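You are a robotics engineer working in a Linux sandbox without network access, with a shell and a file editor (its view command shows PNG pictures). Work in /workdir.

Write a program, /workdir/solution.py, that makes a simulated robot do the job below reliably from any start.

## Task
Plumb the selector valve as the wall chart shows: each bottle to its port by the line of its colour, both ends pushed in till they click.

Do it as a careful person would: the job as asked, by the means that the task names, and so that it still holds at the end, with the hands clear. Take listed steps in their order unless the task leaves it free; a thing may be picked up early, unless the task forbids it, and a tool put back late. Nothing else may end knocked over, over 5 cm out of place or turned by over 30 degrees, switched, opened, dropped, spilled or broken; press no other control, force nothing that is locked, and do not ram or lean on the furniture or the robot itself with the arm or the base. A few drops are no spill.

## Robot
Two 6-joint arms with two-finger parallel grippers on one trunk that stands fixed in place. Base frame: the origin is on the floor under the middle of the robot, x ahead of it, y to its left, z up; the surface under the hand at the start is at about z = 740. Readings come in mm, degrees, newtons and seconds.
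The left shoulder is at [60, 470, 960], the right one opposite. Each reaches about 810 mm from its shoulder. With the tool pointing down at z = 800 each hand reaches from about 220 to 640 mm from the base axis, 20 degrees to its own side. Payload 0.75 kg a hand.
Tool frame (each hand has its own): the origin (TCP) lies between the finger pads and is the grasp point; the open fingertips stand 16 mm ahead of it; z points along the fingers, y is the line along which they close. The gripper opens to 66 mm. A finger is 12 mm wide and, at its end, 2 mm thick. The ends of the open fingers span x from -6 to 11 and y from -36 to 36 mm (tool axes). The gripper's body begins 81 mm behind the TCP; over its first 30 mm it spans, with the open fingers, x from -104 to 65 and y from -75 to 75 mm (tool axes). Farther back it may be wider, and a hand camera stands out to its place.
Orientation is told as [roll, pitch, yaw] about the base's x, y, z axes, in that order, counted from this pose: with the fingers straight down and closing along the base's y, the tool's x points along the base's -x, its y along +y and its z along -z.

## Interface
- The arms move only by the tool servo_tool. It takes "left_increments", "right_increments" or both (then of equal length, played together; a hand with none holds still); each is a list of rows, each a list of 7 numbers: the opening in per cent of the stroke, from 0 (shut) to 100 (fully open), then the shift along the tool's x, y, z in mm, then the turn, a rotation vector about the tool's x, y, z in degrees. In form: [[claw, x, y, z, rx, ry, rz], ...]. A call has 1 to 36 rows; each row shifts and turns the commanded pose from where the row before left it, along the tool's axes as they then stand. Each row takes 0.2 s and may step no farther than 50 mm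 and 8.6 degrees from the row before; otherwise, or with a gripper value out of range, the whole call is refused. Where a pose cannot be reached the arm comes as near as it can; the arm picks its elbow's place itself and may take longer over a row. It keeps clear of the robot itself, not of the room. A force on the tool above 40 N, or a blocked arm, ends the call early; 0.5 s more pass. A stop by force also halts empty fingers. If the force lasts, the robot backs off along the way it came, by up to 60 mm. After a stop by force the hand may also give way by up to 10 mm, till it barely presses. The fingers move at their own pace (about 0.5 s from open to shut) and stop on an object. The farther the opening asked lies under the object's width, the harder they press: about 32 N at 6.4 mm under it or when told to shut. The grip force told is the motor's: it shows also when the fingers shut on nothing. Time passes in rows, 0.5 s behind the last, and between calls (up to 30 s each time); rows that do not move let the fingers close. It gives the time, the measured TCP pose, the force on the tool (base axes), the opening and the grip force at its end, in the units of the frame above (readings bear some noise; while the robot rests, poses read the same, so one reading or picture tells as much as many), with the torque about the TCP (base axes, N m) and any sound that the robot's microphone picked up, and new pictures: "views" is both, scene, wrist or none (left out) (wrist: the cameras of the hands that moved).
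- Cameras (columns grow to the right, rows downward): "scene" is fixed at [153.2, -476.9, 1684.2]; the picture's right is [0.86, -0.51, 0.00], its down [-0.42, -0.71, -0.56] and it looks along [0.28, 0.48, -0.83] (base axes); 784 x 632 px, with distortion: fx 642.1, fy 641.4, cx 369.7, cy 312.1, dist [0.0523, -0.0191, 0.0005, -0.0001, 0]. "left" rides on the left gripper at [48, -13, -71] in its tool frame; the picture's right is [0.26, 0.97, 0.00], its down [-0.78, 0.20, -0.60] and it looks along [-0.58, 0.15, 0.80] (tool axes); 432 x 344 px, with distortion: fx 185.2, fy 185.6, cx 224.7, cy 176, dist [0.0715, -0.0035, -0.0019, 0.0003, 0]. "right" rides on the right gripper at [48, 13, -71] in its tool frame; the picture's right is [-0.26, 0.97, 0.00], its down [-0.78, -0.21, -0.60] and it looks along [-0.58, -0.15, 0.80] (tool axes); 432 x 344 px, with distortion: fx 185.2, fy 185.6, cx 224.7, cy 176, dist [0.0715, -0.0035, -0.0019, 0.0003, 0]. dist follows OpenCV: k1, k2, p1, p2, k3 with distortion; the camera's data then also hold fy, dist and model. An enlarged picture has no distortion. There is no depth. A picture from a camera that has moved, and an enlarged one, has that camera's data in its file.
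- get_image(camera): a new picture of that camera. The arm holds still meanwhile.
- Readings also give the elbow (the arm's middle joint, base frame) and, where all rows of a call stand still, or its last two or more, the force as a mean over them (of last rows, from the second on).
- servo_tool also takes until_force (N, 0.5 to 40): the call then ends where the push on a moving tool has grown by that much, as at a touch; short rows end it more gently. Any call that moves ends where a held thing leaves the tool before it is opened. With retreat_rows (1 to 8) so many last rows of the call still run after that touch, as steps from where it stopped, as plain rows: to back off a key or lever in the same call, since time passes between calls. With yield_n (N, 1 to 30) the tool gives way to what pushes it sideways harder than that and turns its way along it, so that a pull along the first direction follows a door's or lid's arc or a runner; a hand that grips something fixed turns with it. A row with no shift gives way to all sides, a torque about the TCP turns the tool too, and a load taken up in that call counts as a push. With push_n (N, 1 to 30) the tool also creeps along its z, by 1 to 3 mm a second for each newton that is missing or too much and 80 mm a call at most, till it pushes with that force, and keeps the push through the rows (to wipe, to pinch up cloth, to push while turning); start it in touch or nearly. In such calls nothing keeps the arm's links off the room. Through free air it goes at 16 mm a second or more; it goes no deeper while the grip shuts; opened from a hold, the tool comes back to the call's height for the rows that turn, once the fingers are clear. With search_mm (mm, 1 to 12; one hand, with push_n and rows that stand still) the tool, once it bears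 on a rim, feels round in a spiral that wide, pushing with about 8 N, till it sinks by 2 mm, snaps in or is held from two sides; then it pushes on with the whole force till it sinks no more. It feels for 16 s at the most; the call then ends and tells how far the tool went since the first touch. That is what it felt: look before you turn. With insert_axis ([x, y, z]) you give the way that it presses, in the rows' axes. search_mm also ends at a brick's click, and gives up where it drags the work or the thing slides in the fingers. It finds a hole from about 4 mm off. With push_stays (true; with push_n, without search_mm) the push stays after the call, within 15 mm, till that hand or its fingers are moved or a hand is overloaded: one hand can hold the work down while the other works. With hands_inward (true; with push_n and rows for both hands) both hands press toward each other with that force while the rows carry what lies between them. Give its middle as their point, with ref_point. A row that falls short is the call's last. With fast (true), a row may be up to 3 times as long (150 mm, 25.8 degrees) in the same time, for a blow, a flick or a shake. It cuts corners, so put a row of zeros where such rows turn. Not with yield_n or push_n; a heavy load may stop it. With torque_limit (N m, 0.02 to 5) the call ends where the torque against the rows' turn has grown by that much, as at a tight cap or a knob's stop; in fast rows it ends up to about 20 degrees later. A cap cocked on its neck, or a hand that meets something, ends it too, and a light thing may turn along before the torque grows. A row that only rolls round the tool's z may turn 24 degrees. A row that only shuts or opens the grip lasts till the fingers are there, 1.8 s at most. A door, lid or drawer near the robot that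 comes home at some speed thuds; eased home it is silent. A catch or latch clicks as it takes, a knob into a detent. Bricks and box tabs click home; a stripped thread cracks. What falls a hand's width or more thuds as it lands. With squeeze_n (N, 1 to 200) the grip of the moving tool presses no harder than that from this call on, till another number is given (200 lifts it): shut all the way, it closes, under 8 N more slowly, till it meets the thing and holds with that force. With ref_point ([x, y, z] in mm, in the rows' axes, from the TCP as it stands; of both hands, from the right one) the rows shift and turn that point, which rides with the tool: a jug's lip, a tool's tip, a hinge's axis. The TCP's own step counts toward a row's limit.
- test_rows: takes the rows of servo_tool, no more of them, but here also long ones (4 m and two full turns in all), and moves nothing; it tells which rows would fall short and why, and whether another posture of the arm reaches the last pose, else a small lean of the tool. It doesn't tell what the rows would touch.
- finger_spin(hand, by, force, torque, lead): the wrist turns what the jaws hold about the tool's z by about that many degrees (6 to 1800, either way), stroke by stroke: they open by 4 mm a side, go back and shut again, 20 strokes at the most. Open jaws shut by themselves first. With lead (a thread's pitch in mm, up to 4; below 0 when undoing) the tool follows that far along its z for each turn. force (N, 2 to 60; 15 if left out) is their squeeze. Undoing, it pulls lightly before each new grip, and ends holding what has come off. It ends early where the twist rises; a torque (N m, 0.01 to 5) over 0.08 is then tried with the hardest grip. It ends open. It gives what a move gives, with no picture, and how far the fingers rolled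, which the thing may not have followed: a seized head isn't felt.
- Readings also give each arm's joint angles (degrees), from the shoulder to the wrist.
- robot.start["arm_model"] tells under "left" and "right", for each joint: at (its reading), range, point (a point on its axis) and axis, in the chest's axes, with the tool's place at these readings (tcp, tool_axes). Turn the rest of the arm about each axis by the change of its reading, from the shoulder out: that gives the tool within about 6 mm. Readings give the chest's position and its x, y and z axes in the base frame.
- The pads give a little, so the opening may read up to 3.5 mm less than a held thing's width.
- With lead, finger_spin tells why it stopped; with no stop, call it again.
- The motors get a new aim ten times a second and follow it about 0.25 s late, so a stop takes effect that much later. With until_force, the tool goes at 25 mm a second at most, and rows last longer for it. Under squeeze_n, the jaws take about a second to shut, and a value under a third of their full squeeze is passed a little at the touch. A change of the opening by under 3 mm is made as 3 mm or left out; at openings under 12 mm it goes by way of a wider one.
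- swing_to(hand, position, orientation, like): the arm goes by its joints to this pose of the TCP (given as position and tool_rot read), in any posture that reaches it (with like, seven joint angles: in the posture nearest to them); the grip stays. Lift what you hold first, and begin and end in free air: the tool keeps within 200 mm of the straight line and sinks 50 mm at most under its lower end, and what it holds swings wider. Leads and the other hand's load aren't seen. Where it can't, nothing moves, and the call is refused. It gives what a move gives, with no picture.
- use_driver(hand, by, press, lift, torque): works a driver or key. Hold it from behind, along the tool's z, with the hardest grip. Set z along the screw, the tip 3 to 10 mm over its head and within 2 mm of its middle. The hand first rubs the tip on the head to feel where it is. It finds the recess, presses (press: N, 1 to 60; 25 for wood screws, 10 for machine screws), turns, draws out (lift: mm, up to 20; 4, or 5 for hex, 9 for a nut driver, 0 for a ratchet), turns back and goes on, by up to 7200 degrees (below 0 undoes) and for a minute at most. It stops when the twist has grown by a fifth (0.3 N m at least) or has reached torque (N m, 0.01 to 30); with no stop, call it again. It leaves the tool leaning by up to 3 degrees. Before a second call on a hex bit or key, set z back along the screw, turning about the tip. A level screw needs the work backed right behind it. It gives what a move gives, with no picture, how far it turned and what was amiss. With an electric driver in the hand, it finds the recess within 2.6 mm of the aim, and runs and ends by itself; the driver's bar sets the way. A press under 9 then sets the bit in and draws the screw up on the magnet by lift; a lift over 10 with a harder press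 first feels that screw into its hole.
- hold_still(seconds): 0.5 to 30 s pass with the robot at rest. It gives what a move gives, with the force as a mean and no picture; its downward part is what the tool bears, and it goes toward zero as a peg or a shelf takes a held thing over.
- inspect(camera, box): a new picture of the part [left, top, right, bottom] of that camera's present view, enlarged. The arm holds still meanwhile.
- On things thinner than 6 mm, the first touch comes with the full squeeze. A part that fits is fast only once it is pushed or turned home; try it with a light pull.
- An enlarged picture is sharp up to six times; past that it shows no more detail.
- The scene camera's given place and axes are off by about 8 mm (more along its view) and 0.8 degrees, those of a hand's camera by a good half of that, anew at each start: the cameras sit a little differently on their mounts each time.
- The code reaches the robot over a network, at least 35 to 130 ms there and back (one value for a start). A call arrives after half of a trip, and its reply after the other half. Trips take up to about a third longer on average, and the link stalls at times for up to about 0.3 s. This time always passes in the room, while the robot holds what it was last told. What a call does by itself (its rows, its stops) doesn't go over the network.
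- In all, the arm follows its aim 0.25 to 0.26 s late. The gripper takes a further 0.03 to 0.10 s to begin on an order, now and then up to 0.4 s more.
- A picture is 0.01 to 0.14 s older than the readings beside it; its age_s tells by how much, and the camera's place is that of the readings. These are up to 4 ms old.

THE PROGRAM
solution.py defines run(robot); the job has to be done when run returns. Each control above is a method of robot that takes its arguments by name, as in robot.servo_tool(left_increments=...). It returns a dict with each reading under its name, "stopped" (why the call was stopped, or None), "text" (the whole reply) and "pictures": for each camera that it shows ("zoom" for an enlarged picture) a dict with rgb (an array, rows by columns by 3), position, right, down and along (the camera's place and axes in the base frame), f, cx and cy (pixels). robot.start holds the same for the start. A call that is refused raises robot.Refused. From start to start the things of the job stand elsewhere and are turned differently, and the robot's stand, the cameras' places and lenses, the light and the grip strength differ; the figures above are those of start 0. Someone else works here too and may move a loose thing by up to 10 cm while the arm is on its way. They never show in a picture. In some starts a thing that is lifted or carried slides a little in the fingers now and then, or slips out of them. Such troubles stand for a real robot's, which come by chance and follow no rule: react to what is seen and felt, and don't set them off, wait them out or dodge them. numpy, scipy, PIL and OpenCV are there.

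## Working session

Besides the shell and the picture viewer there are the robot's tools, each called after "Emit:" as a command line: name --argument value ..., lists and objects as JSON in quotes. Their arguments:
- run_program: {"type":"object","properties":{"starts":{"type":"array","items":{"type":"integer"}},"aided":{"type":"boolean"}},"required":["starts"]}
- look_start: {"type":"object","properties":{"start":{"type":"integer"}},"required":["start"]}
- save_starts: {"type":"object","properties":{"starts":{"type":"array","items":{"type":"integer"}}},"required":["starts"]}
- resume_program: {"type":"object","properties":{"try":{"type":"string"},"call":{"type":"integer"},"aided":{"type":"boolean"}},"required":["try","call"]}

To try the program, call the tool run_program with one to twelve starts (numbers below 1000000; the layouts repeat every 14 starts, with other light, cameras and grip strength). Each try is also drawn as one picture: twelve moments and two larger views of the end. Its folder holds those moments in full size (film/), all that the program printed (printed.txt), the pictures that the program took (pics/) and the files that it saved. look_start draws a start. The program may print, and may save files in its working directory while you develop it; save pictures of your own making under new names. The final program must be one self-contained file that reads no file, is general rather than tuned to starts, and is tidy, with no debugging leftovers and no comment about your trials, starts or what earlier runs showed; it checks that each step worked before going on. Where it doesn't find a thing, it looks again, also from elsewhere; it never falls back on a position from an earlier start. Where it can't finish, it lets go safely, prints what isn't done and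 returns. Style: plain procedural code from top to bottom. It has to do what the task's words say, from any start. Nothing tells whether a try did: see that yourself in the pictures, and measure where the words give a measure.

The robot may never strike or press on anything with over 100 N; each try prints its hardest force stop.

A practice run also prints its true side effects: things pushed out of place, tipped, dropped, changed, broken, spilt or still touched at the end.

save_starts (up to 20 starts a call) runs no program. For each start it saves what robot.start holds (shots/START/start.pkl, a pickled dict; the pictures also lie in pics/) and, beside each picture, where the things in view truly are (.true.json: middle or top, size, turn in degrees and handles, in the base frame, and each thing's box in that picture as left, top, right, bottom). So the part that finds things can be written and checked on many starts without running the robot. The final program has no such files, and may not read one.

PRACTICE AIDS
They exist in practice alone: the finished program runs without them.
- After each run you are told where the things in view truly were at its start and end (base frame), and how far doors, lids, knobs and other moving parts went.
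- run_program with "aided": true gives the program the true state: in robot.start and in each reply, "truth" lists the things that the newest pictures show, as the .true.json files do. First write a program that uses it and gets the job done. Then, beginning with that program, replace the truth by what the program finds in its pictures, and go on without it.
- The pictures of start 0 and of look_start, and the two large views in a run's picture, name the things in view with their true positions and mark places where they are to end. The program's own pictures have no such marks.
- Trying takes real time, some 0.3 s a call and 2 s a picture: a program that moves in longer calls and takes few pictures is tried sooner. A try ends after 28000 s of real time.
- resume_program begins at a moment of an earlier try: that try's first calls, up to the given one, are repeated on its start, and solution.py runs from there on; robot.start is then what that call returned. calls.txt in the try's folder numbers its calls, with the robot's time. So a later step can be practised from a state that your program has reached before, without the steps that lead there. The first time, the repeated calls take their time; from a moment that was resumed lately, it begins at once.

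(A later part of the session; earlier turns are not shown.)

```bash
cd /workdir && wc -l src/*.py && cat src/a_base.py src/b_see.py
```

```text
  194 src/a_base.py
  230 src/b_see.py
  202 src/c_face.py
   29 src/c_wall.py
  234 src/d_move.py
  137 src/e_survey.py
  150 src/f_find.py
  182 src/g_grip.py
  144 src/h_plug.py
  103 src/i_job.py
 1605 total
"""Plumb the selector valve as the wall chart shows.

The robot reads the chart, then looks at the bottle station and the valve from several sides, which also shows
the errors of each arm's readings.  Line by line, the left hand takes the station's end and the right hand the
valve's end; each aims its plug by its own camera, pushes it in till it clicks and sees that it stands home.

Units are mm, degrees and newtons.  A pose is a pair (position, axes); the axes are the columns of a matrix.
"""
from itertools import permutations, product
from types import SimpleNamespace

import cv2
import numpy as np
from scipy.optimize import least_squares
from scipy.spatial.transform import Rotation

HANDS = ("left", "right")
SIDE = {"left": 1.0, "right": -1.0}
UP = np.array([0.0, 0.0, 1.0])
TOOL_DOWN = np.diag([-1.0, 1.0, -1.0])
TABLE = 740.0
TIP = np.array([9.0, 0.0, 15.5])        # tool frame: midway between the fingertip corners that face the camera
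FINGER_SLANT = 0.41                     # of a finger's edge that faces the camera, x over z
PEEPHOLE = np.array([0.0, 0.0, -12.0])  # the middle of the gap through which the camera looks over a held plug
JOINTS = [0, 1, 3, 4, 5, 6]

# How far friction and weight let each joint trail its command, turning down and turning up.
PLAY = np.array([[-0.12, -1.8, -0.7, -0.18, -0.1, -0.15], [0.2, -0.25, 0.05, 0.12, 0.28, 0.18]])
STIFFNESS = np.array([2.4, 2.8, 3.0, 1.7, 1.7, 0.5])                        # N m for each degree that a joint trails
ERROR_SPREAD = np.array([1.0, 1.5, 1.5, 2.5, 2.5, 2.5, 0.7, 0.7, 0.7])      # of joint readings and the camera's turn

# Edges of one half of a gripper that is a little open, and points on both halves, in its tool frame.
OUTLINE = (((-6, 16, 16), (-28, 36, -55)), ((11, 16, 16), (28, 36, -55)), ((-22, 0, -78), (-22, 75, -78)),
           ((22, 0, -78), (22, 75, -78)), ((-22, 75, -106), (22, 75, -106)), ((-48, 22, -96), (-85, 22, -96)),
           ((-106, 22, -124), (-106, 22, -143)), ((72, 0, -74), (72, 35, -74)), ((-35, 35, -140), (-35, 35, -200)))
HULL = np.concatenate([np.linspace(a, b, 5) * [1, side, 1] for side in (-1, 1) for a, b in OUTLINE])
BULK = HULL[HULL[:, 2] < -30]           # the same without the ends of the fingers
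STAND = (-500, -700, 0), (190, 700, 840)        # a box round the robot's stand, with a margin

HUES = {"red": 0.0, "yellow": 44.0, "green": 133.0, "blue": 222.0, "purple": 270.0}

# A plug's frame lies in the middle of its eight-sided body, with x along the pin.
PLUG_RADIUS = 6.5
PLUG_HALF = 13.0
PIN_END = 23.0
COLLAR_END = -23.0
HOME = -7.8                             # how far out from the face the end of a pin is that has clicked in
PLUG_BOX = np.array(list(product((COLLAR_END - 6, PIN_END), (-7, 7), (-7, 7))))

# A face's frame lies in the middle of its row of sockets: x to the right, y up, z out towards the robot.
# Over each socket is a mark: a coloured label on the bottle station, a number on the valve.
FACE_OF = {"left": "station", "right": "valve"}
SOCKET_HEIGHT = 40.0
FACES = {"station": dict(width=270.0, pitch=50.0, mark_size=(46.0, 16.0),
                         boxes=[((-135, -40, -100), (135, 39, 0)), ((-125, 39, -75), (125, 135, -26))]),
         "valve": dict(width=240.0, pitch=43.1, mark_size=(17.6, 24.0),
                       boxes=[((-120, -40, -100), (120, 53, 0)), ((-25, 53, -75), (25, 76, -25))])}
MARK_PLACE = {**{colour: (0.0, 24.0) for colour in HUES},
              1: (-0.1, 26.6), 2: (-0.1, 27.4), 3: (0.7, 27.9), 4: (0.8, 27.6), 5: (-0.2, 28.4)}

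# How far a face may be from where it is thought to be, along and about the base's axes.
FACE_UNKNOWN = np.array([100, 100, 100, 3, 3, 30.0])
FACE_MOVED = np.array([100, 100, 1.5, 0.3, 0.3, 30])
FACE_KNOWN = np.array([2, 2, 2, 0.3, 0.3, 0.3])

DIGITS = """
..###... .+####.. ..####.. ....##+. .######.
.####... .######. .######. ...####. .######.
.+.##... .#+..##. .##..##+ ..+####. .##.....
...##... .....##. .....##. ..##+##. .##+#+..
...##... ....##+. ...###+. .##.+##. .######.
...##... ...###.. ...####. +#+.+##. .#+..##+
...##... ..##+... .....##+ ######## .....+#+
...##... .##+.... +##..+#+ ######## +#+..##+
.++####. +######. .######. ....+##. .######.
+######+ .######+ ..####+. .....#+. ..####..
"""
GLYPHS = np.array([[[".+#".index(c) / 2 for c in word] for word in row.split()]
                   for row in DIGITS.strip().splitlines()], np.float32).transpose(1, 0, 2)


class Trouble(Exception):
    """A step did not work."""


# ---------------------------------------------------------------- geometry

def turn(vector):
    return Rotation.from_rotvec(vector, degrees=True).as_matrix()


def turn_vector(matrix):
    return Rotation.from_matrix(matrix).as_rotvec(degrees=True)


def unit(vector):
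    return vector / np.linalg.norm(vector)


def heading(vector):
    return np.degrees(np.arctan2(vector[1], vector[0]))


def swing(start, end):
    """The shortest turn that takes one direction into another."""
    axis = np.cross(unit(start), unit(end))
    sine = max(np.linalg.norm(axis), 1e-9)
    return turn(axis / sine * np.degrees(np.arctan2(sine, unit(start) @ unit(end))))


def tool_axes(yaw, tilt, lean=0.0):
    """Fingers tilted forward along a heading, the hand leaning sideways about that heading."""
    return turn([0, 0, yaw]) @ turn([lean, 0, 0]) @ turn([0, -tilt, 0]) @ TOOL_DOWN


def chain(outer, inner):
    return outer[0] + outer[1] @ inner[0], outer[1] @ inner[1]


def inverse(pose):
    return -pose[1].T @ pose[0], pose[1].T


def placed(pose, points):
    return pose[0] + np.asarray(points, float) @ pose[1].T


# ---------------------------------------------------------------- arm model

def forward(arm, angles):
    """The tool's pose at these joint angles, its Jacobian and the joints' places."""
    shift, axes, lines = np.zeros(3), np.eye(3), []
    for point, axis, change in zip(arm.points, arm.axes, angles - arm.rest):
        lines.append((shift + axes @ point, axes @ axis))
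        step = cv2.Rodrigues(axis * np.radians(change))[0]
        shift, axes = shift + axes @ (point - step @ point), axes @ step
    pose = chain((shift, axes), arm.rest_pose)
    points, directions = np.array(lines).transpose(1, 0, 2)
    return pose, np.hstack([np.radians(np.cross(directions, pose[0] - points)), directions]).T, points


def solve(arm, pose, seed):
    """Joint angles near the seed that give the pose, or None."""
    angles = np.array(seed, float)
    for _ in range(40):
        at, jacobian, _ = forward(arm, angles)
        off = np.r_[pose[0] - at[0], turn_vector(pose[1] @ at[1].T)]
        if np.abs(off).max() < 0.005:
            return angles
        step = np.linalg.lstsq(jacobian, off, rcond=1e-6)[0]
        angles += step * min(1.0, 15.0 / max(np.abs(step).max(), 1e-9))
    return None


def new_arm(start, hand):
    """An arm's model and state.

    errors holds what its joint readings lack and how its camera is turned, aim is its commanded pose,
    and held is the pose of the plug between its fingers, in the tool frame.
    """
    model = start["arm_model"][hand]
    chest = np.array(start["chest position"])
    arm = SimpleNamespace(
        hand=hand, points=np.array(model["point"])[JOINTS] + chest,
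        axes=np.array([unit(np.array(model["axis"][j])) for j in JOINTS]),
        rest=np.array(model["at"])[JOINTS], limits=np.array(model["range"])[JOINTS],
        rest_pose=(np.array(model["tcp"]) + chest, Rotation.from_matrix(np.array(model["tool_axes"]).T).as_matrix()),
        errors=np.zeros(9), camera_shift=np.zeros(3), play=PLAY.copy(), claw=100.0,
        held=None, sightings=[], clutter=np.zeros((0, 3)))
    take_reading(arm, start)
    arm.aim = forward(arm, arm.angles)[0]
    arm.mount = chain(inverse(arm.aim), camera_pose(start["pictures"][hand]))
    return arm


def take_reading(arm, reply):
    """Keep an arm's readings.  The joint angles are worked out from the tool's pose, which is told more finely."""
    hand = arm.hand
    axes = Rotation.from_euler("xyz", reply[hand + "_tool_rot"], degrees=True).as_matrix() @ TOOL_DOWN
    rough = np.array(reply[hand + "_joint angles"])[JOINTS]
    fine = solve(arm, (np.array(reply[hand + "_position"]), axes), rough)
    arm.angles = rough if fine is None else fine
    arm.gap = reply[hand + "_finger_gap"]


def tool_pose(arm):
    return forward(arm, arm.angles + arm.errors[:6])[0]


def eye_pose(arm, angles, errors):
    """The pose of a hand's camera.  Its turn is counted about the fingertips, whose place in its view is known."""
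    twist = turn(errors[6:])
    mount = TIP + twist @ (arm.mount[0] + arm.camera_shift - TIP), twist @ arm.mount[1]
    return chain(forward(arm, angles + errors[:6])[0], mount)

# ---------------------------------------------------------------- pictures

def camera_pose(picture):
    axes = np.array([picture["right"], picture["down"], picture["along"]], float).T
    return np.array(picture["position"], float), Rotation.from_matrix(axes).as_matrix()


def white_point(picture):
    """The colour cast of a camera, from the bright and nearly grey parts of a picture."""
    pixels = picture["rgb"].reshape(-1, 3).astype(np.float32)
    top = pixels.max(1)
    grey = (top - pixels.min(1) < 0.3 * top) & (top >= np.percentile(top, 60)) & (top < 250)
    if grey.sum() < 200:
        return np.ones(3, np.float32)
    return np.median(pixels[grey] / pixels[grey].mean(1, keepdims=True), axis=0)


def make_view(cell, camera, picture):
    """A colour-balanced picture with its lens and the best known pose of its camera."""
    view = SimpleNamespace(image=picture["rgb"].astype(np.float32) / cell.white[camera], pose=camera_pose(picture),
                           focal=np.array([picture["f"], picture.get("fy", picture["f"])]),
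                           centre=np.array([picture["cx"], picture["cy"]]),
                           dist=np.array(picture.get("dist", np.zeros(5)), float))
    if camera in HANDS:
        arm = cell.arms[camera]
        angles = solve(arm, chain(view.pose, inverse(arm.mount)), arm.angles)
        view.angles = arm.angles if angles is None else angles
        view.tool, view.gap = forward(arm, view.angles + arm.errors[:6])[0], arm.gap
        view.pose = eye_pose(arm, view.angles, arm.errors)
    return view


def project(view, points):
    local = (np.asarray(points, float) - view.pose[0]) @ view.pose[1]
    x, y = np.moveaxis(local[..., :2] / np.maximum(local[..., 2:], 1.0), -1, 0)
    k1, k2, p1, p2, k3 = view.dist
    r2 = np.minimum(x * x + y * y, 4.0)
    radial = 1 + r2 * (k1 + r2 * (k2 + r2 * k3))
    bent = np.stack([x * radial + 2 * p1 * x * y + p2 * (r2 + 2 * x * x),
                     y * radial + p1 * (r2 + 2 * y * y) + 2 * p2 * x * y], -1)
    return bent * view.focal + view.centre


def in_view(view, points):
    pixels = project(view, points)
    return np.all((pixels > 0) & (pixels < view.image.shape[1::-1]))


def rays(view, pixels):
    plain = (np.asarray(pixels, float).reshape(-1, 1, 2) - view.centre) / view.focal
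    flat = cv2.undistortPoints(plain, np.eye(3), view.dist).reshape(-1, 2)
    return np.c_[flat, np.ones(len(flat))] @ view.pose[1].T


def pixels_per_mm(view, point):
    return view.focal[0] / max((point - view.pose[0]) @ view.pose[1][:, 2], 20.0)


def flatten(view, frame, x_range, y_range, scale):
    """The picture as it lies on the x-y plane of a frame, and each new pixel's x and y there."""
    x, y = np.meshgrid(np.arange(*x_range, 1 / scale), np.arange(*y_range[::-1], -1 / scale))
    return sample(view.image, project(view, placed(frame, np.stack([x, y, 0 * x], -1)))), np.stack([x, y], -1)


def colour_mask(image, colour, least=0.42, window=5, fade=0.5):
    """Pixels of one line colour; the mask's edge lies where the colour has faded to that share."""
    hue, saturation, value = cv2.split(cv2.cvtColor(cv2.GaussianBlur(image, (0, 0), 0.7), cv2.COLOR_RGB2HSV))
    near = np.abs((hue - HUES[colour] + 180) % 360 - 180) < (15 if colour == "blue" else 22)
    chroma = np.where(near, saturation * value, 0).astype(np.float32)
    sure = near & (saturation > least) & (chroma > 18)
    peak = cv2.dilate(np.where(sure, chroma, 0).astype(np.float32), np.ones((window, window)))
    return ((peak > 0) & (chroma > fade * peak)).astype(np.uint8)


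def disc(radius):
    size = 2 * max(1, int(round(radius))) + 1
    return cv2.getStructuringElement(cv2.MORPH_ELLIPSE, (size, size))


def sample(image, pixels):
    """The image's values at a table of pixels; zero outside it."""
    return cv2.remap(image, pixels.astype(np.float32), None, cv2.INTER_LINEAR)


def peak_offset(score, row, column):
    """Where the top of a peak lies within its pixel, as (columns, rows)."""
    if not (0 < row < score.shape[0] - 1 and 0 < column < score.shape[1] - 1):
        return np.zeros(2)
    lines = score[row, column - 1:column + 2], score[row - 1:row + 2, column]
    return np.array([0.5 * (a - c) / min(a - 2 * b + c, -1e-9) for a, b, c in lines])


# ---------------------------------------------------------------- fingertips

def fingertip_shift(view, gap):
    """How far the camera sits from where it is said to be, seen from the two fingertip corners; or None."""
    scale = 6.0
    plane = chain(view.tool, (TIP, np.eye(3)))
    x, y = np.meshgrid(np.arange(-7, 3, 1 / scale), np.arange(5, -5, -1 / scale))
    corners = []
    for side in (-1, 1):
        image, grid = flatten(view, plane, (-19, 15), (side * gap / 2 - 16, side * gap / 2 + 16), scale)
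        darkness = 1 - np.clip(image.max(2) + np.ptp(image, axis=2), 0, 0.8 * np.percentile(image.max(2), 85)) / 255
        corner = (side * y > 0) & (x < -0.4 * np.maximum(side * y - 0.5, 0))
        shape = cv2.GaussianBlur(corner.astype(np.float32), (0, 0), 1.2)
        score = cv2.matchTemplate(darkness.astype(np.float32), shape, cv2.TM_CCOEFF_NORMED)
        row, column = np.unravel_index(score.argmax(), score.shape)
        if score[row, column] < 0.8:
            return None
        corners.append(grid[row, column] - [x[0, 0], y[0, 0]] + peak_offset(score, row, column) * [1, -1] / scale)
    apart = corners[1] - corners[0]
    if abs(apart[0]) > 2.0 or abs(apart[1] / gap - 1) > 0.15:
        return None
    camera = chain(inverse(view.tool), view.pose)[0]
    middle = TIP + np.r_[np.mean(corners, axis=0), 0]
    return TIP - camera - (middle - camera) * gap / apart[1]


def past_finger(view, points):
    """Which of these points a hand's camera sees when it has to look past a finger to see between the two."""
    eye, points = (placed(inverse(view.tool), places) - TIP for places in (view.pose[0], points))
    beside = abs(eye[1]) - view.gap / 2
    share = beside / np.maximum((eye[1] - points[:, 1]) * np.sign(eye[1]), 1e-3)
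    x, _, z = (eye + share[:, None] * (points - eye)).T
    return (beside < 0) | (share > 1.2) | (z * eye[0] > x * eye[2]) | (x > 0.5 + FINGER_SLANT * z)


# ---------------------------------------------------------------- plugs

def plug_model():
    """Points on a plug's edges as (place, direction, both normals) and on its skin as (place, normal, coloured)."""
    ahead = np.array([1.0, 0.0, 0.0])
    rims = (PLUG_HALF, PLUG_RADIUS), (-PLUG_HALF, PLUG_RADIUS), (-PLUG_HALF, 3.8), (COLLAR_END, 2.0)
    edges, skin = [], []
    for angle in range(0, 360, 45):
        flat, next_flat, last, corner = (turn([angle + more, 0, 0])[:, 2] for more in (0, 45, -22.5, 22.5))
        front, back, neck, tail = [[x * ahead + radius * side / np.cos(np.pi / 8) for side in (last, corner)]
                                   for x, radius in rims]
        cone = unit(flat - 0.18 * ahead)
        for (a, b), normals, count in ((front, (flat, ahead), 4), (back, (flat, -ahead), 4), (neck, (cone, cone), 3),
                                       (tail, (cone, cone), 2), ((front[1], back[1]), (flat, next_flat), 8)):
            edges += [[a + (b - a) * share, unit(b - a), *normals] for share in (np.arange(count) + 0.5) / count]
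        skin += [[x * ahead + radius * flat, flat, np.full(3, coloured)] for x, radius, coloured in
                 ((11, 6.5, 1), (4, 6.5, 1), (-4, 6.5, 1), (-11, 6.5, 1), (-16, 3.3, 0), (-20, 2.5, 0), (-27, 2, 1))]
    return np.array(edges).transpose(1, 0, 2), np.array(skin).transpose(1, 0, 2)


PLUG_EDGES, PLUG_SKIN = plug_model()


def tint(image, colour):
    """How surely each pixel shows a line's colour, from 0 to 1."""
    hue, saturation, value = cv2.split(cv2.cvtColor(cv2.GaussianBlur(image, (0, 0), 0.7), cv2.COLOR_RGB2HSV))
    off = np.abs((hue - HUES[colour] + 180) % 360 - 180)
    return np.clip((25 - off) / 10, 0, 1) * np.clip((saturation * value / (value + 10) - 0.12) / 0.2, 0, 1)


def fit_plug(view, colour, guess, spread, seed=0):
    """Fit a plug's edges and colours to a view by narrowing down a cloud of poses.

    spread tells how far the guess may be off: along the line of sight, then along and about the plug's axes.
    Gives the pose and how well it fits, from 0 to 2.
    """
    random = np.random.default_rng(seed)
    (edges, directions, normals, next_normals), (skin, skin_normals, coloured) = PLUG_EDGES, PLUG_SKIN
    brightness, colouring = np.sqrt(view.image + 4), tint(view.image, colour)
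    sight = np.r_[unit((guess[0] - view.pose[0]) @ guess[1]), 0, 0, 0] * spread[0]
    mean, cloud = np.zeros(6), np.diag(np.square(spread[1:])) + np.outer(sight, sight)
    weights = np.linalg.inv(cloud)
    for count, blur in zip([900] + [300] * 13, np.geomspace(1.0, 0.1, 14)):
        blur = max(blur * pixels_per_mm(view, guess[0]), 0.8)
        smooth = cv2.GaussianBlur(brightness, (0, 0), blur)
        pose = chain(guess, (mean[:3], turn(mean[3:])))
        eye = (view.pose[0] - pose[0]) @ pose[1]
        facing = np.maximum(((eye - edges) * normals).sum(1), ((eye - edges) * next_normals).sum(1))
        seen = (facing > 0.05 * np.linalg.norm(eye)) & past_finger(view, placed(pose, edges))
        lit = (((eye - skin) * skin_normals).sum(1) > 0.3 * np.hypot(*eye[1:])) & past_finger(view, placed(pose, skin))
        if min(seen.sum(), lit.sum()) < 10:
            return guess, 0.0
        starts, ends = (project(view, placed(pose, edges[seen] + length * directions[seen])) for length in (0, 0.1))
        u, v = np.hsplit((ends - starts) / (np.linalg.norm(ends - starts, axis=1, keepdims=True) + 1e-9), 2)
        trials = np.r_[[mean], random.multivariate_normal(mean, cloud, count)]
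        points = trials[:, None, :3] + np.r_[edges[seen], skin[lit]] @ turn(trials[:, 3:]).transpose(0, 2, 1)
        on_edges, on_skin = np.split(project(view, placed(guess, points)), [seen.sum()], axis=1)
        x, y = (sample(cv2.Sobel(smooth, cv2.CV_32F, dx, 1 - dx), on_edges) * blur / 8 for dx in (1, 0))
        sharp = np.maximum(np.linalg.norm(x * v - y * u, axis=-1) - np.linalg.norm(x * u + y * v, axis=-1), 0)
        shade = sample(cv2.GaussianBlur(colouring, (0, 0), blur), on_skin)
        quality = (sharp / (sharp + 0.15)).mean(1) + 1 - np.abs(shade - coloured[lit, 0]).mean(1)
        best = trials[np.argsort(0.005 * (trials @ weights * trials).sum(1) - quality)[:25]]
        step = best.mean(0) - mean
        mean, cloud = mean + step, 0.25 * cloud + 0.75 * (np.cov(best.T) + 0.5 * np.outer(step, step))
    return chain(guess, (mean[:3], turn(mean[3:]))), quality[0]


def best_fit(view, colour, guesses, spread):
    """The best of several fits, fitted once more from where it ended."""
    fits = [fit_plug(view, colour, guess, spread, seed) for seed, guess in enumerate(guesses)]
    fits.append(fit_plug(view, colour, max(fits, key=lambda fit: fit[1])[0], 0.4 * np.array(spread)))
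    return max(fits, key=lambda fit: fit[1])


def plug_guesses(view, colour, level):
    """Poses at which a plug of this colour seems to lie with its middle at that height, the likeliest first."""
    colouring = tint(view.image, colour)
    mask = cv2.morphologyEx((colouring > 0.6).astype(np.uint8), cv2.MORPH_CLOSE, np.ones((2, 2)))
    if not len(rows):
        return []
    depth = (level - view.pose[0][2]) / np.minimum(rays(view, np.c_[columns, rows])[:, 2], -1e-3)
    thickness = np.zeros(mask.shape, np.float32)
    thickness[rows, columns] = cv2.distanceTransform(mask, cv2.DIST_L2, 5)[rows, columns] * depth / view.focal[0]
    pattern = np.array([[x, y, 0.0, weight / len(xs) / len(ys)] for xs, ys, weight in (
        (range(-10, 11, 2), (-4, 0, 4), 2.0), (range(-10, 11, 4), (-12, 12), -1.0), ((-27, -30, -33), range(-3, 4), 1.5),
        ((-19, -21), (-1, 0, 1), -0.5), ((26, 29, 32), (-2, 0, 2), -0.5)) for x in xs for y in ys])
    turns = turn([[0, 0, yaw] for yaw in range(0, 360, 10)])
    guesses = []
    for row, column in np.argwhere((thickness > 4.0) & (thickness < 14) & (thickness == cv2.dilate(thickness, disc(4)))):
        ray = rays(view, [column, row])[0]
        if unit(ray)[2] > -0.25:
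            continue
        spot = view.pose[0] + ray * (level - view.pose[0][2]) / ray[2]
        poses = [(spot + shift * axes[:, 0], axes) for axes in turns for shift in (-8, -4, 0, 4, 8)]
        likeness = sample(colouring, project(view, [placed(pose, pattern[:, :3]) for pose in poses])) @ pattern[:, 3]
        guesses.append((likeness.max(), poses[likeness.argmax()]))
    apart = []
    for likeness, pose in sorted(guesses, key=lambda guess: -guess[0]):
        if likeness > 1.0 and all(np.linalg.norm(pose[0] - kept[0]) > 18 for kept in apart):
            apart.append(pose)
    return apart
```

```bash
cd /workdir && cat src/c_face.py src/c_wall.py src/e_survey.py
```

```text
# ---------------------------------------------------------------- the faces of the station and the valve

def face_axes(yaw):
    """The axes of an upright face whose sockets lead in along this heading."""
    return turn([0, 0, yaw]) @ np.array([[0.0, 0, -1], [-1, 0, 0], [0, 1, 0]])


def socket_place(kind, index):
    return np.array([(index - 2) * FACES[kind]["pitch"], 0.0, 0.0])


def mark_place(kind, index, name):
    return socket_place(kind, index) + [*MARK_PLACE[name], 0.0]


def digit_scores(mask):
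    """How much an upright blob looks like each of the digits 1 to 5."""
    left, top, width, height = cv2.boundingRect(mask)
    patch = cv2.getRectSubPix(mask.astype(np.float32), (max(int(0.8 * height), 2), height),
                              (left + (width - 1) / 2, top + (height - 1) / 2))
    small = cv2.resize(patch, (8, 10), interpolation=cv2.INTER_AREA)
    return np.array([cv2.matchTemplate(small, glyph, cv2.TM_CCOEFF_NORMED)[0, 0] for glyph in GLYPHS])


def print_mask(image, size):
    """Light print of about this size in pixels on a dark ground; the edge lies at half its contrast."""
    grey = cv2.GaussianBlur(image.min(2), (0, 0), 0.6)
    window = np.ones((int(size) | 1,) * 2)
    ground = cv2.morphologyEx(grey, cv2.MORPH_OPEN, window)
    peak = cv2.dilate(grey - ground, window)
    return ((peak > 0.6 * ground + 12) & (grey - ground > 0.5 * peak)).astype(np.uint8)


def mark_blobs(image, kind, size):
    """Blobs that may be marks, as (name, middle, filled mask, box)."""
    if kind == "station":
        masks = {colour: colour_mask(image, colour, 0.25, int(size / 2) | 3, 0.4) for colour in HUES}
        masks = {colour: cv2.morphologyEx(mask, cv2.MORPH_CLOSE, disc(size / 3)) for colour, mask in masks.items()}
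    else:
        masks = {None: print_mask(image, size)}
    for name, mask in masks.items():
        count, labels, stats, _ = cv2.connectedComponentsWithStats(mask)
        for label in range(1, count):
            left, top, width, height, area = stats[label]
            if area < 10 or max(width, height) < 0.6 * size:
                continue
            blob = np.pad((labels[top:top + height, left:left + width] == label).astype(np.uint8), height)
            if name:
                cv2.fillConvexPoly(blob, cv2.convexHull(cv2.findNonZero(blob)), 1)
            middle = cv2.findNonZero(blob)[:, 0].mean(0) + [left - height, top - height]
            yield name, middle, blob, (width, height)


def find_marks(image, grid, kind, scale, slack):
    """The whole marks in a flattened face, as (name, place)."""
    wide, high = FACES[kind]["mark_size"]
    marks = []
    for name, middle, blob, size in mark_blobs(image, kind, 10 * scale):
        width, height = np.array(size) / scale
        if name:
            filled = blob.sum() / scale ** 2 / wide / high
            whole = abs(width - wide) < 2 + slack * wide and abs(filled - 1) < 0.12 + 2 * slack
        else:
            scores = digit_scores(blob)
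            name = int(scores.argmax()) + 1
            whole = (abs(height - high) < 1.5 + 1.5 * slack * high and abs(width - wide) < 3 + slack * high
                     and scores.max() > 0.8 - 2 * slack)
        if whole:
            marks.append((name, grid[0, 0] + middle * [1, -1] / scale))
    return marks


def find_sockets(image, grid, kind, scale, close=False):
    """Round holes in a flattened face, as (likeness, place), the best first.

    From close by, the valve's glossy face mirrors the hand, so that only the thin light ring round a port stands out.
    """
    reach = int(5.5 * scale)
    radius = np.hypot(*np.mgrid[-reach:reach + 1, -reach:reach + 1]) / scale
    grey = cv2.GaussianBlur(image.mean(2), (0, 0), 0.25 * scale)
    radii, shades = (3.0, 3.8), (-1.0, -0.4) if kind == "station" else (-0.6, 1.0)
    if close and kind == "valve":
        grey, radii, shades = cv2.morphologyEx(grey, cv2.MORPH_TOPHAT, disc(scale)), (3.3, 4.0), (0.0, 4.0)
    shape = np.select([radius < limit for limit in radii], shades, 0).astype(np.float32)
    shape = cv2.GaussianBlur(shape, (0, 0), (0.2 if close else 0.45) * scale)
    distinct = cv2.matchTemplate(grey, shape, cv2.TM_CCOEFF) > 3 * scale ** 2
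    score = cv2.matchTemplate(grey, shape, cv2.TM_CCOEFF_NORMED) * distinct
    tops = np.argwhere((score > (0.8 if kind == "station" else 0.6)) & (score == cv2.dilate(score, disc(3 * scale))))
    found = [(score[row, column], grid[row + reach, column + reach] + peak_offset(score, row, column) * [1, -1] / scale)
             for row, column in tops]
    return sorted(found, key=lambda socket: -socket[0])


def match_face(kind, names, marks, sockets, slack):
    """The largest set of (model place, seen place) that agree on one shift, turn and scale of a flattened face."""
    named = [(complex(*mark_place(kind, names.index(name), name)[:2]), complex(*at)) for name, at in marks if name in names]
    holes = [(complex(*socket_place(kind, index)[:2]), complex(*at)) for index in range(5) for at in sockets]
    pairs = np.array(named + holes)
    best, most = [], 0
    for (model, seen), (other_model, other_seen) in product(named, pairs):
        if abs(other_model - model) < 20:
            continue
        factor = (other_seen - seen) / (other_model - model)
        if abs(factor - 1) > 0.05 + slack:
            continue
        reach = pairs[:, 0] - model
        off = np.abs(seen + factor * reach - pairs[:, 1]) / (1.5 + slack * (10 + 0.1 * np.abs(reach)))
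        chosen = {pairs[i, 0]: i for i in np.argsort(-off) if off[i] < 1}
        if len(chosen) - off[list(chosen.values())].mean() > most:
            best, most = pairs[list(chosen.values())], len(chosen) - off[list(chosen.values())].mean()
    return [np.array([[place.real, place.imag, 0.0] for place in pair]) for pair in best]


def fit_face(view, kind, names, guess, spread):
    """The pose of a face as this view shows it, with the points that tell it and their pixels; or None.

    names are its marks from left to right.  spread tells how far the guess may be off, along and about the
    base's axes; the more of the pose is open, the more points it takes.
    """
    scale, face = 3.0, guess
    half = FACES[kind]["width"] / 2
    upright = face_axes(heading(-guess[1][:, 2]))
    near, any_height = spread[0] < 10, spread[2] > 10
    for slack in (0.03, 0.0) if near else (0.2, 0.06, 0.0):
        margin = 10 + 200 * slack
        image, grid = flatten(view, face, (-half - margin, half + margin), (-margin, 40 + margin), scale)
        sockets = [at for _, at in find_sockets(image, grid, kind, scale)[:10]]
        pairs = match_face(kind, names, find_marks(image, grid, kind, scale, slack), sockets, slack)
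        if len(pairs) < (3 if near else 4):
            return None
        models, places = np.array(pairs).transpose(1, 0, 2)
        seen = project(view, placed(face, places))
        noise = max(0.15 * pixels_per_mm(view, face[0]), 0.2)

        def moved(change):
            return guess[0] + change[:3], turn(change[3:]) @ upright

        def residuals(change):
            return np.r_[(project(view, placed(moved(change), models)) - seen).ravel() / noise, change / spread]

        fit = least_squares(residuals, least_squares(residuals, np.zeros(6)).x, loss="soft_l1")
        face = moved(fit.x)
    good = np.abs(fit.fun[:-6]).reshape(-1, 2).max(1) < 3
    if good.sum() < (3 if near else 4) or not near and np.ptp(models[good, 0]) < 80:
        return None
    if any_height and (good.sum() < 5 or (models[good, 1] == 0).sum() < 2):
        return None
    return face, models[good], seen[good]


def calibrate(arm, face):
    """Find the arm's errors and the face's pose that explain all its sightings of that face."""
    yaw = heading(-face[1][:, 2])
    scales = [pixels_per_mm(view, face[0]) for view, _, _ in arm.sightings]

    def moved(change):
        return face[0] + change[9:12], face_axes(yaw + change[12])

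    def residuals(change):
        errors = arm.errors + change[:9]
        parts = [errors / ERROR_SPREAD]
        for (view, models, seen), scale in zip(arm.sightings, scales):
            view.pose = eye_pose(arm, view.angles, errors)
            off = (project(view, placed(moved(change), models)) - seen) / scale
            parts += [off.mean(0) / 0.6, (off - off.mean(0)).ravel() / 0.25]
        return np.concatenate(parts)

    fit = least_squares(residuals, np.zeros(13), loss="soft_l1", f_scale=2.0)
    arm.errors = arm.errors + fit.x[:9]
    return moved(fit.x), np.sqrt(np.mean(fit.fun ** 2))


def face_guesses(view, kind, names):
    """Rows of evenly spaced marks at the right height, as (names from left to right, pose), the best first."""
    blobs = [(name, middle) for name, middle, _, size in mark_blobs(view.image, kind, 7) if max(size) < 110]
    if len(blobs) < 3:
        return []
    pixels = np.array([middle for _, middle in blobs])
    directions = rays(view, pixels)
    pitch = FACES[kind]["pitch"]
    rise = MARK_PLACE["red" if kind == "station" else 3][1]
    drop = view.pose[0][2] - TABLE - SOCKET_HEIGHT - rise
    spots = directions / np.maximum(-directions[:, 2:], 1e-3)
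    guesses = []
    for a, b in permutations(np.nonzero(directions[:, 2] < -0.15)[0], 2):
        along = spots[b] - spots[a]
        for first, last in ((0, 4), (0, 3), (1, 4), (0, 2), (2, 4))[:5 if names else 1]:
            depth = (last - first) * pitch / np.linalg.norm(along)
            if abs(depth - drop) > 20 + 0.25 * drop or abs(heading(along) + 90) > 60:
                continue
            row = view.pose[0] + depth * spots[a] + np.outer(np.arange(5) - first, unit(along) * pitch)
            apart = np.linalg.norm(project(view, row)[:, None] - pixels, axis=2) / pixels_per_mm(view, row[2])
            hits = apart.min(1) < 13
            seen = [blobs[i][0] for i in apart.argmin(1)] if kind == "station" else [1, 2, 3, 4, 5]
            if names:
                hits &= [found == name for found, name in zip(seen, names)]
            if hits.sum() >= 3 if names else hits.all() and len(set(seen)) == 5:
                guesses.append((hits.sum() - abs(depth - drop) / 50, names or seen,
                                (row[2] - rise * UP, face_axes(heading(along) + 90))))
    return [guess[1:] for guess in sorted(guesses, key=lambda guess: -guess[0])]


# ---------------------------------------------------------------- the wall chart

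def chart_badges(view):
    """The number badge at the right end of each coloured line of the chart, as colour: (digit scores, place)."""
    wall = np.array([750.0, 0.0, 0.0]), face_axes(0.0)
    image, grid = flatten(view, wall, (-750, 750), (TABLE + 60, 1500), 1.0)
    badges = {}
    for colour in HUES:
        mask = cv2.morphologyEx(colour_mask(image, colour, 0.2, 5, 0.4), cv2.MORPH_CLOSE, np.ones((3, 9)))
        _, labels, stats, _ = cv2.connectedComponentsWithStats(mask)
        for label in np.nonzero(stats[1:, 2] > 150)[0] + 1:
            left, _, width, _, _ = stats[label]
            right, reach = left + width, int(0.13 * width)
            row = int(np.nonzero(labels[:, right - 10:right] == label)[0].mean())
            patch = image[max(row - reach, 0):row + reach, right - reach:right + 2 * reach]
            for _, middle, blob, (_, height) in mark_blobs(patch, "valve", 0.04 * width):
                if abs(middle[1] - reach) < 0.3 * height and 0.06 < height / width < 0.13:
                    scores = digit_scores(blob)
                    if colour not in badges or scores.max() > badges[colour][0].max():
                        badges[colour] = scores, placed(wall, [*grid[row, right - 1], 0.0])
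    return badges


def chart_ports(badges):
    """The port of each colour, if the badges show five different numbers beyond doubt."""
    ports = {colour: int(scores.argmax()) + 1 for colour, (scores, _) in badges.items()
             if scores.max() > max(0.7, np.sort(scores)[-2] + 0.08)}
    return ports if len(set(ports.values())) == len(HUES) else None

# ---------------------------------------------------------------- getting to know the workplace

# Where a hand looks for its face from, as x, y outwards, z and heading outwards.
SEARCHES = ((340, 150, 950, 0), (340, 220, 930, 0), (330, 80, 930, 0), (290, 150, 960, 15), (370, 150, 960, -15))
# Where it then looks at it from, as a place in the face's frame, heading, tilt and lean.
SURVEYS = ((0, 70, 130, 0, 20, 10), (-90, 75, 85, -10, 28, 0), (-80, 120, 75, 10, 32, 25),
           (90, 120, 120, -10, 18, 0), (90, 75, 85, 10, 28, 25), (0, 90, 70, 0, 35, -5))


def rest_pose(hand):
    return np.array([280.0, 260.0 * SIDE[hand], 940.0]), tool_axes(45.0 * SIDE[hand], 0.0)


def find_fingertips(cell, hand):
    """Learn where a hand's camera truly sits from the fingertips that it sees against the table."""
    arm = cell.arms[hand]
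    for x, y, yaw in ((300, 150, 0), (330, 220, 30), (270, 120, -20), (340, 260, 0), (360, 130, 20)):
        move(cell, {hand: (np.array([x, y * SIDE[hand], 960.0]), tool_axes(yaw * SIDE[hand], 0.0))})
        corners = placed(tool_pose(arm), [TIP - [0, arm.gap / 2, 0], TIP + [0, arm.gap / 2, 0]])
        shift = fingertip_shift(zoom(cell, hand, corners, 18), arm.gap)
        if shift is not None:
            arm.camera_shift = arm.camera_shift + shift
            return
    raise Trouble(f"the {hand} hand's camera does not show its fingertips")


def read_chart(cell):
    """The valve port that the wall chart gives for each colour."""
    for camera, y in (("scene", 0), ("right", 100), ("left", 100), ("right", 220), ("left", 220)):
        if camera in HANDS:
            move(cell, {camera: (np.array([360.0, y * SIDE[camera], 1030.0]), tool_axes(0.0, 45.0))})
        badges = chart_badges(snap(cell, camera))
        if badges:
            spots = np.array([spot for _, spot in badges.values()])
            closer = chart_badges(zoom(cell, camera, np.r_[spots, spots + [0, 250, 0]], 90))
            badges = dict(sorted([*badges.items(), *closer.items()], key=lambda item: item[1][0].max()))
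        if camera in HANDS:
            move(cell, {camera: rest_pose(camera)})
        ports = chart_ports(badges)
        if ports:
            return ports
    raise Trouble("the wall chart cannot be read")


def face_view(cell, hand, face, margin):
    half = FACES[FACE_OF[hand]]["width"] / 2
    return zoom(cell, hand, placed(face, list(product((-half, half), (-8, 42), [0]))), margin)


def sight_face(cell, hand, names, guess):
    """Look closely at a hand's face; gives its pose and the sighting, or None."""
    view = face_view(cell, hand, guess, 22)
    fit = fit_face(view, FACE_OF[hand], names, guess, FACE_UNKNOWN)
    view.image = None
    return fit and (fit[0], (view, *fit[1:]))


def search_face(cell, hand):
    """Find the station or the valve from afar, and the order of its marks."""
    kind = FACE_OF[hand]
    for x, y, z, yaw in SEARCHES:
        travel(cell, {hand: (np.array([x, y * SIDE[hand], z], float), tool_axes(yaw * SIDE[hand], 35.0))})
        ahead = [[x_ahead, y_ahead * SIDE[hand], TABLE + 50] for x_ahead in (430, 570) for y_ahead in (y - 150, y + 150)]
        for look in (lambda: snap(cell, hand), lambda: zoom(cell, hand, np.array(ahead, float))):
            for names, guess in face_guesses(look(), kind, cell.names.get(hand))[:3]:
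                found = sight_face(cell, hand, names, guess)
                if found:
                    cell.names[hand] = names
                    return found
    raise Trouble(f"the {kind} is not to be seen")


def survey(cell, hand):
    """Look at a hand's face from several sides, to learn both its pose and the errors of that arm."""
    arm = cell.arms[hand]
    for _ in range(3):
        face, sighting = search_face(cell, hand)
        arm.sightings = [sighting]
        cell.faces[hand], misfit = calibrate(arm, face)
        for right, up, out, yaw, tilt, lean in SURVEYS:
            face = cell.faces[hand]
            pose = placed(face, [right, up, out]), tool_axes(heading(-face[1][:, 2]) + yaw, tilt, -lean * SIDE[hand])
            if ease(cell, hand, pose) < 12:
                continue
            travel(cell, {hand: pose})
            found = sight_face(cell, hand, cell.names[hand], face)
            if found:
                arm.sightings.append(found[1])
                cell.faces[hand], misfit = calibrate(arm, face)
        if len(arm.sightings) >= 4 and misfit < 1.6:
            return
    raise Trouble(f"the views of the {FACE_OF[hand]} do not agree")


def keep_face(cell, hand, face):
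    """Remember where on the table a face has been moved to."""
    cell.faces[hand] = np.r_[face[0][:2], cell.faces[hand][0][2]], face_axes(heading(-face[1][:, 2]))


def check_face(cell, hand):
    """A hand's face as it is seen from where the hand is, or None.  It may have been moved, so that pose is kept."""
    kind, names, known = FACE_OF[hand], cell.names[hand], cell.faces[hand]
    view = face_view(cell, hand, known, 12)
    near, far = (fit_face(view, kind, names, known, spread) for spread in (FACE_KNOWN, FACE_MOVED))
    note("   face", hand, [fit and (len(fit[1]), chain(inverse(known), fit[0])[0], round(float(turn_vector(fit[0][1] @ known[1].T)[2]), 1)) for fit in (near, far)])
    if not near and not far:
        for _, guess in face_guesses(snap(cell, hand), kind, names)[:3]:
            guess = np.r_[guess[0][:2], known[0][2]], guess[1]
            far = far or fit_face(face_view(cell, hand, guess, 22), kind, names, guess, FACE_MOVED)
    fit = far if far and (not near or len(far[1]) > len(near[1])) else near
    if not fit:
        return None
    if miss(fit[0], known)[0] > 4: note("   FACE MOVED", fit[0][0])
    if len(fit[1]) > 3:
        keep_face(cell, hand, fit[0])
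    return fit[0][0], face_axes(heading(-fit[0][1][:, 2]))


def view_face(cell, hand):
    """Take an empty hand to one place after another from which it sees its whole face; yields the face as seen."""
    cell.arms[hand].claw = 100.0
    seen = False
    for right, up, out, tilt in ((0, 125, 70, 25), (-50, 135, 80, 25), (50, 135, 80, 25), (0, 110, 130, 25)):
        face = cell.faces[hand]
        poses = [(placed(face, [right, up, out]), tool_axes(heading(-face[1][:, 2]), tilt, -lean * SIDE[hand]))
                 for lean in (0, 12, 25)]
        pose = max(poses, key=lambda pose: min(ease(cell, hand, pose), 25.0))
        if ease(cell, hand, pose) > 12:
            travel(cell, {hand: pose})
            face = check_face(cell, hand)
            if face:
                seen = True
                yield face
    if not seen:
        keep_face(cell, hand, search_face(cell, hand)[0])
        yield check_face(cell, hand) or cell.faces[hand]
```

```bash
cd /workdir && cat pm.py && python pm.py 054_start4009 4 440 0 3 6 9 10 12 13 15 16 19 20 22 23
```

```text
# usage: pm.py RUNDIR COLS WIDTH n...   montage of a run's pics -> view/m.png
import sys,glob
from PIL import Image,ImageDraw
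d=glob.glob('/workdir/runs/'+sys.argv[1]+'*')[0]; cols=int(sys.argv[2]); w=int(sys.argv[3]); h=int(w*.8)
fs=[f for n in sys.argv[4:] for f in sorted(glob.glob(f'{d}/pics/{int(n):03d}_*.png'))]
W=Image.new('RGB',(cols*w,h*((len(fs)+cols-1)//cols)))
for i,f in enumerate(fs):
    im=Image.open(f).convert('RGB').resize((w,h),Image.LANCZOS); ImageDraw.Draw(im).text((4,4),f.split('/')[-1],fill=(255,255,0))
    W.paste(im,(w*(i%cols),h*(i//cols)))
W.save('/workdir/view/m.png')
```

View /workdir/view/m.png

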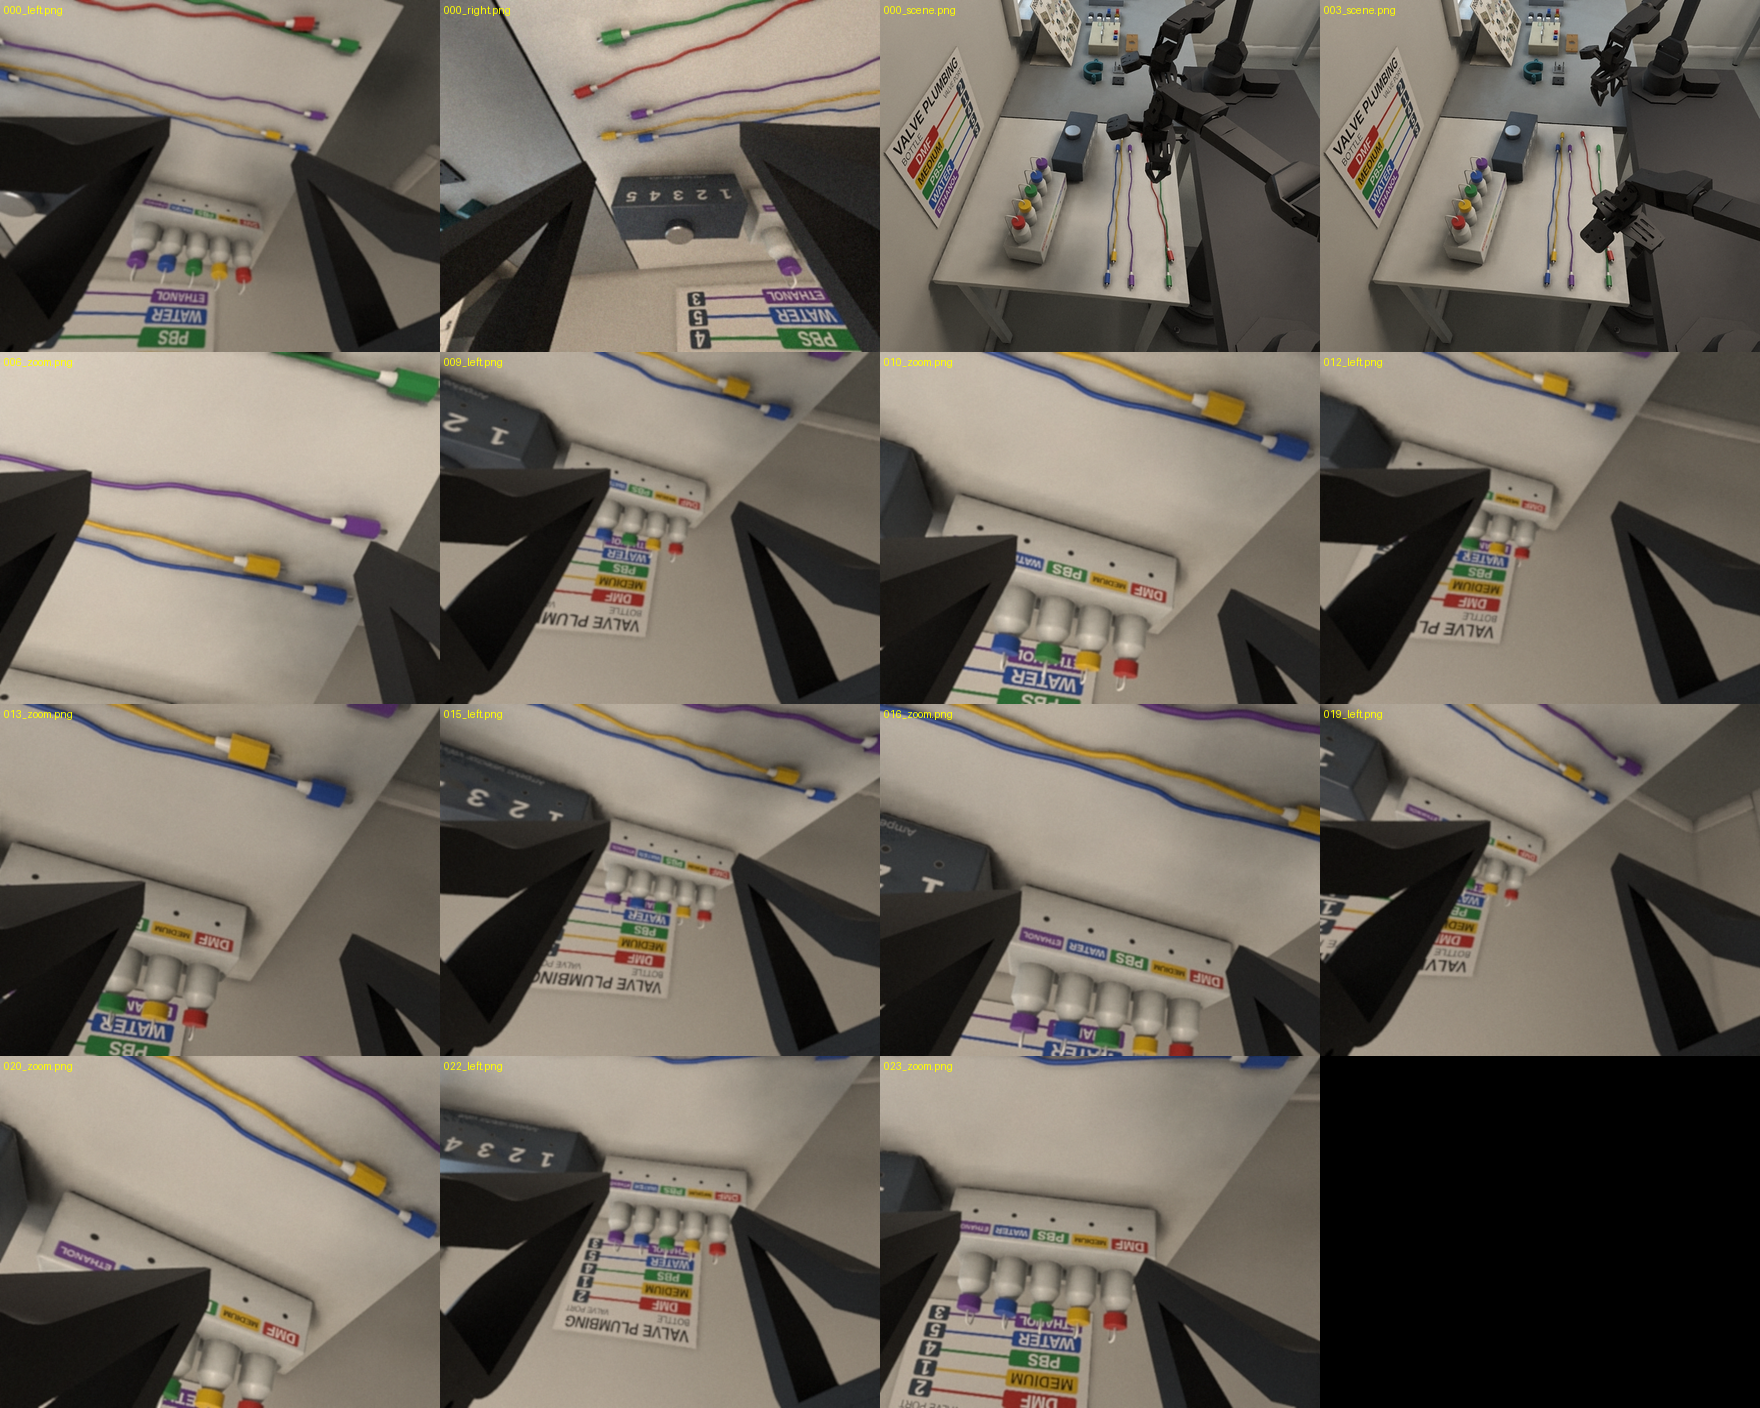

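```bash
cd /workdir && cat lib.py dev.py; cat runs/054_start4009/pics/016_zoom.json; echo; cat runs/054_start4009/pics/015_left.json
```

```text
import glob, pickle, os, time, json
for _f in sorted(glob.glob('/workdir/src/*.py')): exec(compile(open(_f).read(),_f,'exec'))
from dev import Rec, load, pics_of, rgb, logto
np.set_printoptions(suppress=True,linewidth=200,precision=2)
def cell_of(start): return new_cell(SimpleNamespace(start=start))
def draw_plug(im,view,plug,col=(255,255,255)):
    P,T,N1,N2=PLUG_EDGES; eye=(view.pose[0]-plug[0])@plug[1]
    seen=np.maximum(((eye-P)*N1).sum(1),((eye-P)*N2).sum(1))>0
    for p in project(view,placed(plug,P[seen])): cv2.circle(im,tuple(int(x) for x in np.clip(np.round(p*16),-1e6,1e6)),12,col,-1,cv2.LINE_AA,4)
    a,b=np.round(project(view,placed(plug,[[13,0,0],[23,0,0]]))).astype(int); cv2.line(im,tuple(map(int,a)),tuple(map(int,b)),(0,255,255),1)
def bgr(view): return np.clip(view.image,0,255).astype(np.uint8)[:,:,::-1].copy()
def start_of(run):
    s=load(run)[0][2]
    for i,cam,p,r in pics_of(run):
        if i==0: s['pictures'][cam]=rgb(p)
    return s
def checkpoint(cell,name,**extra):
    d={k:v for k,v in vars(cell).items() if k!='robot'}
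    st=dict(cell.robot.start)
    pickle.dump((d,st,extra,cell.robot.n),open(f'ck_{name}_{cell.robot.n}.pkl','wb'))
def restore(robot,path):
    d,st,extra,n=pickle.load(open(path,'rb')); now=robot.start; robot.start=st
    return SimpleNamespace(robot=robot,**d),extra
def brief(text):
    keep=[l for l in text.splitlines() if not l.startswith(('left_','right_','chest','time_s')) and 'joints allow' not in l]
    return ' | '.join(keep)
def truth(k):
    T={}
    for cam in ('scene','left','right'):
        for x in json.load(open(f'/workdir/shots/{k}/pics/000_{cam}.true.json'))['things']: T[(x['name'],tuple(x['centre']))]=x
    return list(T.values())
def faces_of(T):
    F={}
    for x in T:
        for kind,n in (('station','bottle station'),('valve','selector valve')):
            if x['name']==n:
                yaw=(x['yaw']+90+90)%180-90; A=face_axes(yaw); F[kind]=(np.array([*x['centre'][:2],780])+50*A[:,2],A)
    return F
_LOG={}
def note(*a):
    if 'f' not in _LOG: _LOG['f']=open('out.txt','w')
    r=_LOG.get('robot'); print(r.n if r else '',*a,file=_LOG['f'],flush=True)
def begin(robot):
    _LOG.clear(); robot=Rec(robot); _LOG['robot']=robot; return robot
import numpy as np, cv2, os, sys, pickle, time
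from scipy.spatial.transform import Rotation as Rot
R0 = np.diag([-1.0, 1.0, -1.0])
def rpy(a): return Rot.from_euler('xyz', a, degrees=True).as_matrix() @ R0
def pose(r, h): return np.array(r[h+'_position']), rpy(r[h+'_tool_rot'])
def rows_to(p0,Ra,p1,Rb,claw,step=25,ang=6):
    rv = Rot.from_matrix(Ra.T@Rb).as_rotvec(degrees=True)
    n = int(max(1,np.ceil(np.linalg.norm(p1-p0)/step),np.ceil(np.linalg.norm(rv)/ang)))
    rows=[]; R=Ra
    for i in range(n):
        rows.append([claw,*(R.T@(p1-p0)/n),*(rv/n)])
        R=R@Rot.from_rotvec(rv/n,degrees=True).as_matrix()
    return [[float(x) for x in r] for r in rows]
class Rec:
    """records every call and reply"""
    cap=950
    def __init__(s,robot):
        s._r=robot; s.start=robot.start; s.Refused=robot.Refused; s.n=0
        s.f=open('log.pkl','wb'); s._put('start',{},robot.start)
    def _put(s,name,kw,r):
        r2=dict(r); r2['pictures']={c:{k:v for k,v in p.items() if k!='rgb'} for c,p in r.get('pictures',{}).items()}
        pickle.dump((name,kw,r2),s.f); s.f.flush()
    def __getattr__(s,name):
        f=getattr(s._r,name)
        def g(**kw):
            if s.n>=s.cap: raise RuntimeError('call cap')
            r=f(**kw); s.n+=1; s._put(name,kw,r); return r
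        return g
def load(run):
    out=[]; f=open(run+'/log.pkl','rb')
    while True:
        try: out.append(pickle.load(f))
        except EOFError: return out
def getpic(run,log,i,cam=None):
    ps=log[i][2]['pictures']; cam=cam or list(ps)[0]
    p=dict(ps[cam]); p['rgb']=cv2.imread(f'{run}/pics/{i:03d}_{cam}.png')[:,:,::-1].copy(); return p
import glob
def pics_of(run):
    """all pictures of a run in order: list of (call index, camera, picture dict, reply)"""
    log=load(run); files=sorted(glob.glob(run+'/pics/*.png')); out=[]
    groups={}
    for f in files: groups.setdefault(os.path.basename(f).split('_')[0],[]).append(f)
    keys=sorted(groups,key=int); k=0
    for i,(name,kw,r) in enumerate(log):
        if 'left_position' in r: last=r
        if not r['pictures']: continue
        if k>=len(keys): break
        for cam,p in r['pictures'].items():
            p=dict(p); p['file']=f'{run}/pics/{keys[k]}_{cam}.png'
            out.append((i,cam,p,last))
        k+=1
    return out
def rgb(p):
    p['rgb']=cv2.imread(p['file'])[:,:,::-1].copy(); return p
def logto(path='out.txt'):
    f=open(path,'w')
    def L(*a): print(*a,file=f,flush=True)
    return L
{"position": [249.0, 67.9, 959.8], "right": [-0.208, 0.967, -0.1475], "down": [0.2944, 0.2057, 0.9333], "along": [0.9328, 0.1507, -0.3274], "f": 318.4, "cx": 235.9, "cy": 286.4, "age_s": 0.031}
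{"position": [249.0, 67.9, 959.8], "right": [-0.208, 0.967, -0.1475], "down": [0.2944, 0.2056, 0.9333], "along": [0.9328, 0.1507, -0.3274], "f": 185.2, "cx": 224.7, "cy": 176.0, "fy": 185.6, "dist": [0.0715, -0.0035, -0.0019, 0.0003, 0], "model": "radial", "age_s": 0.03}
```

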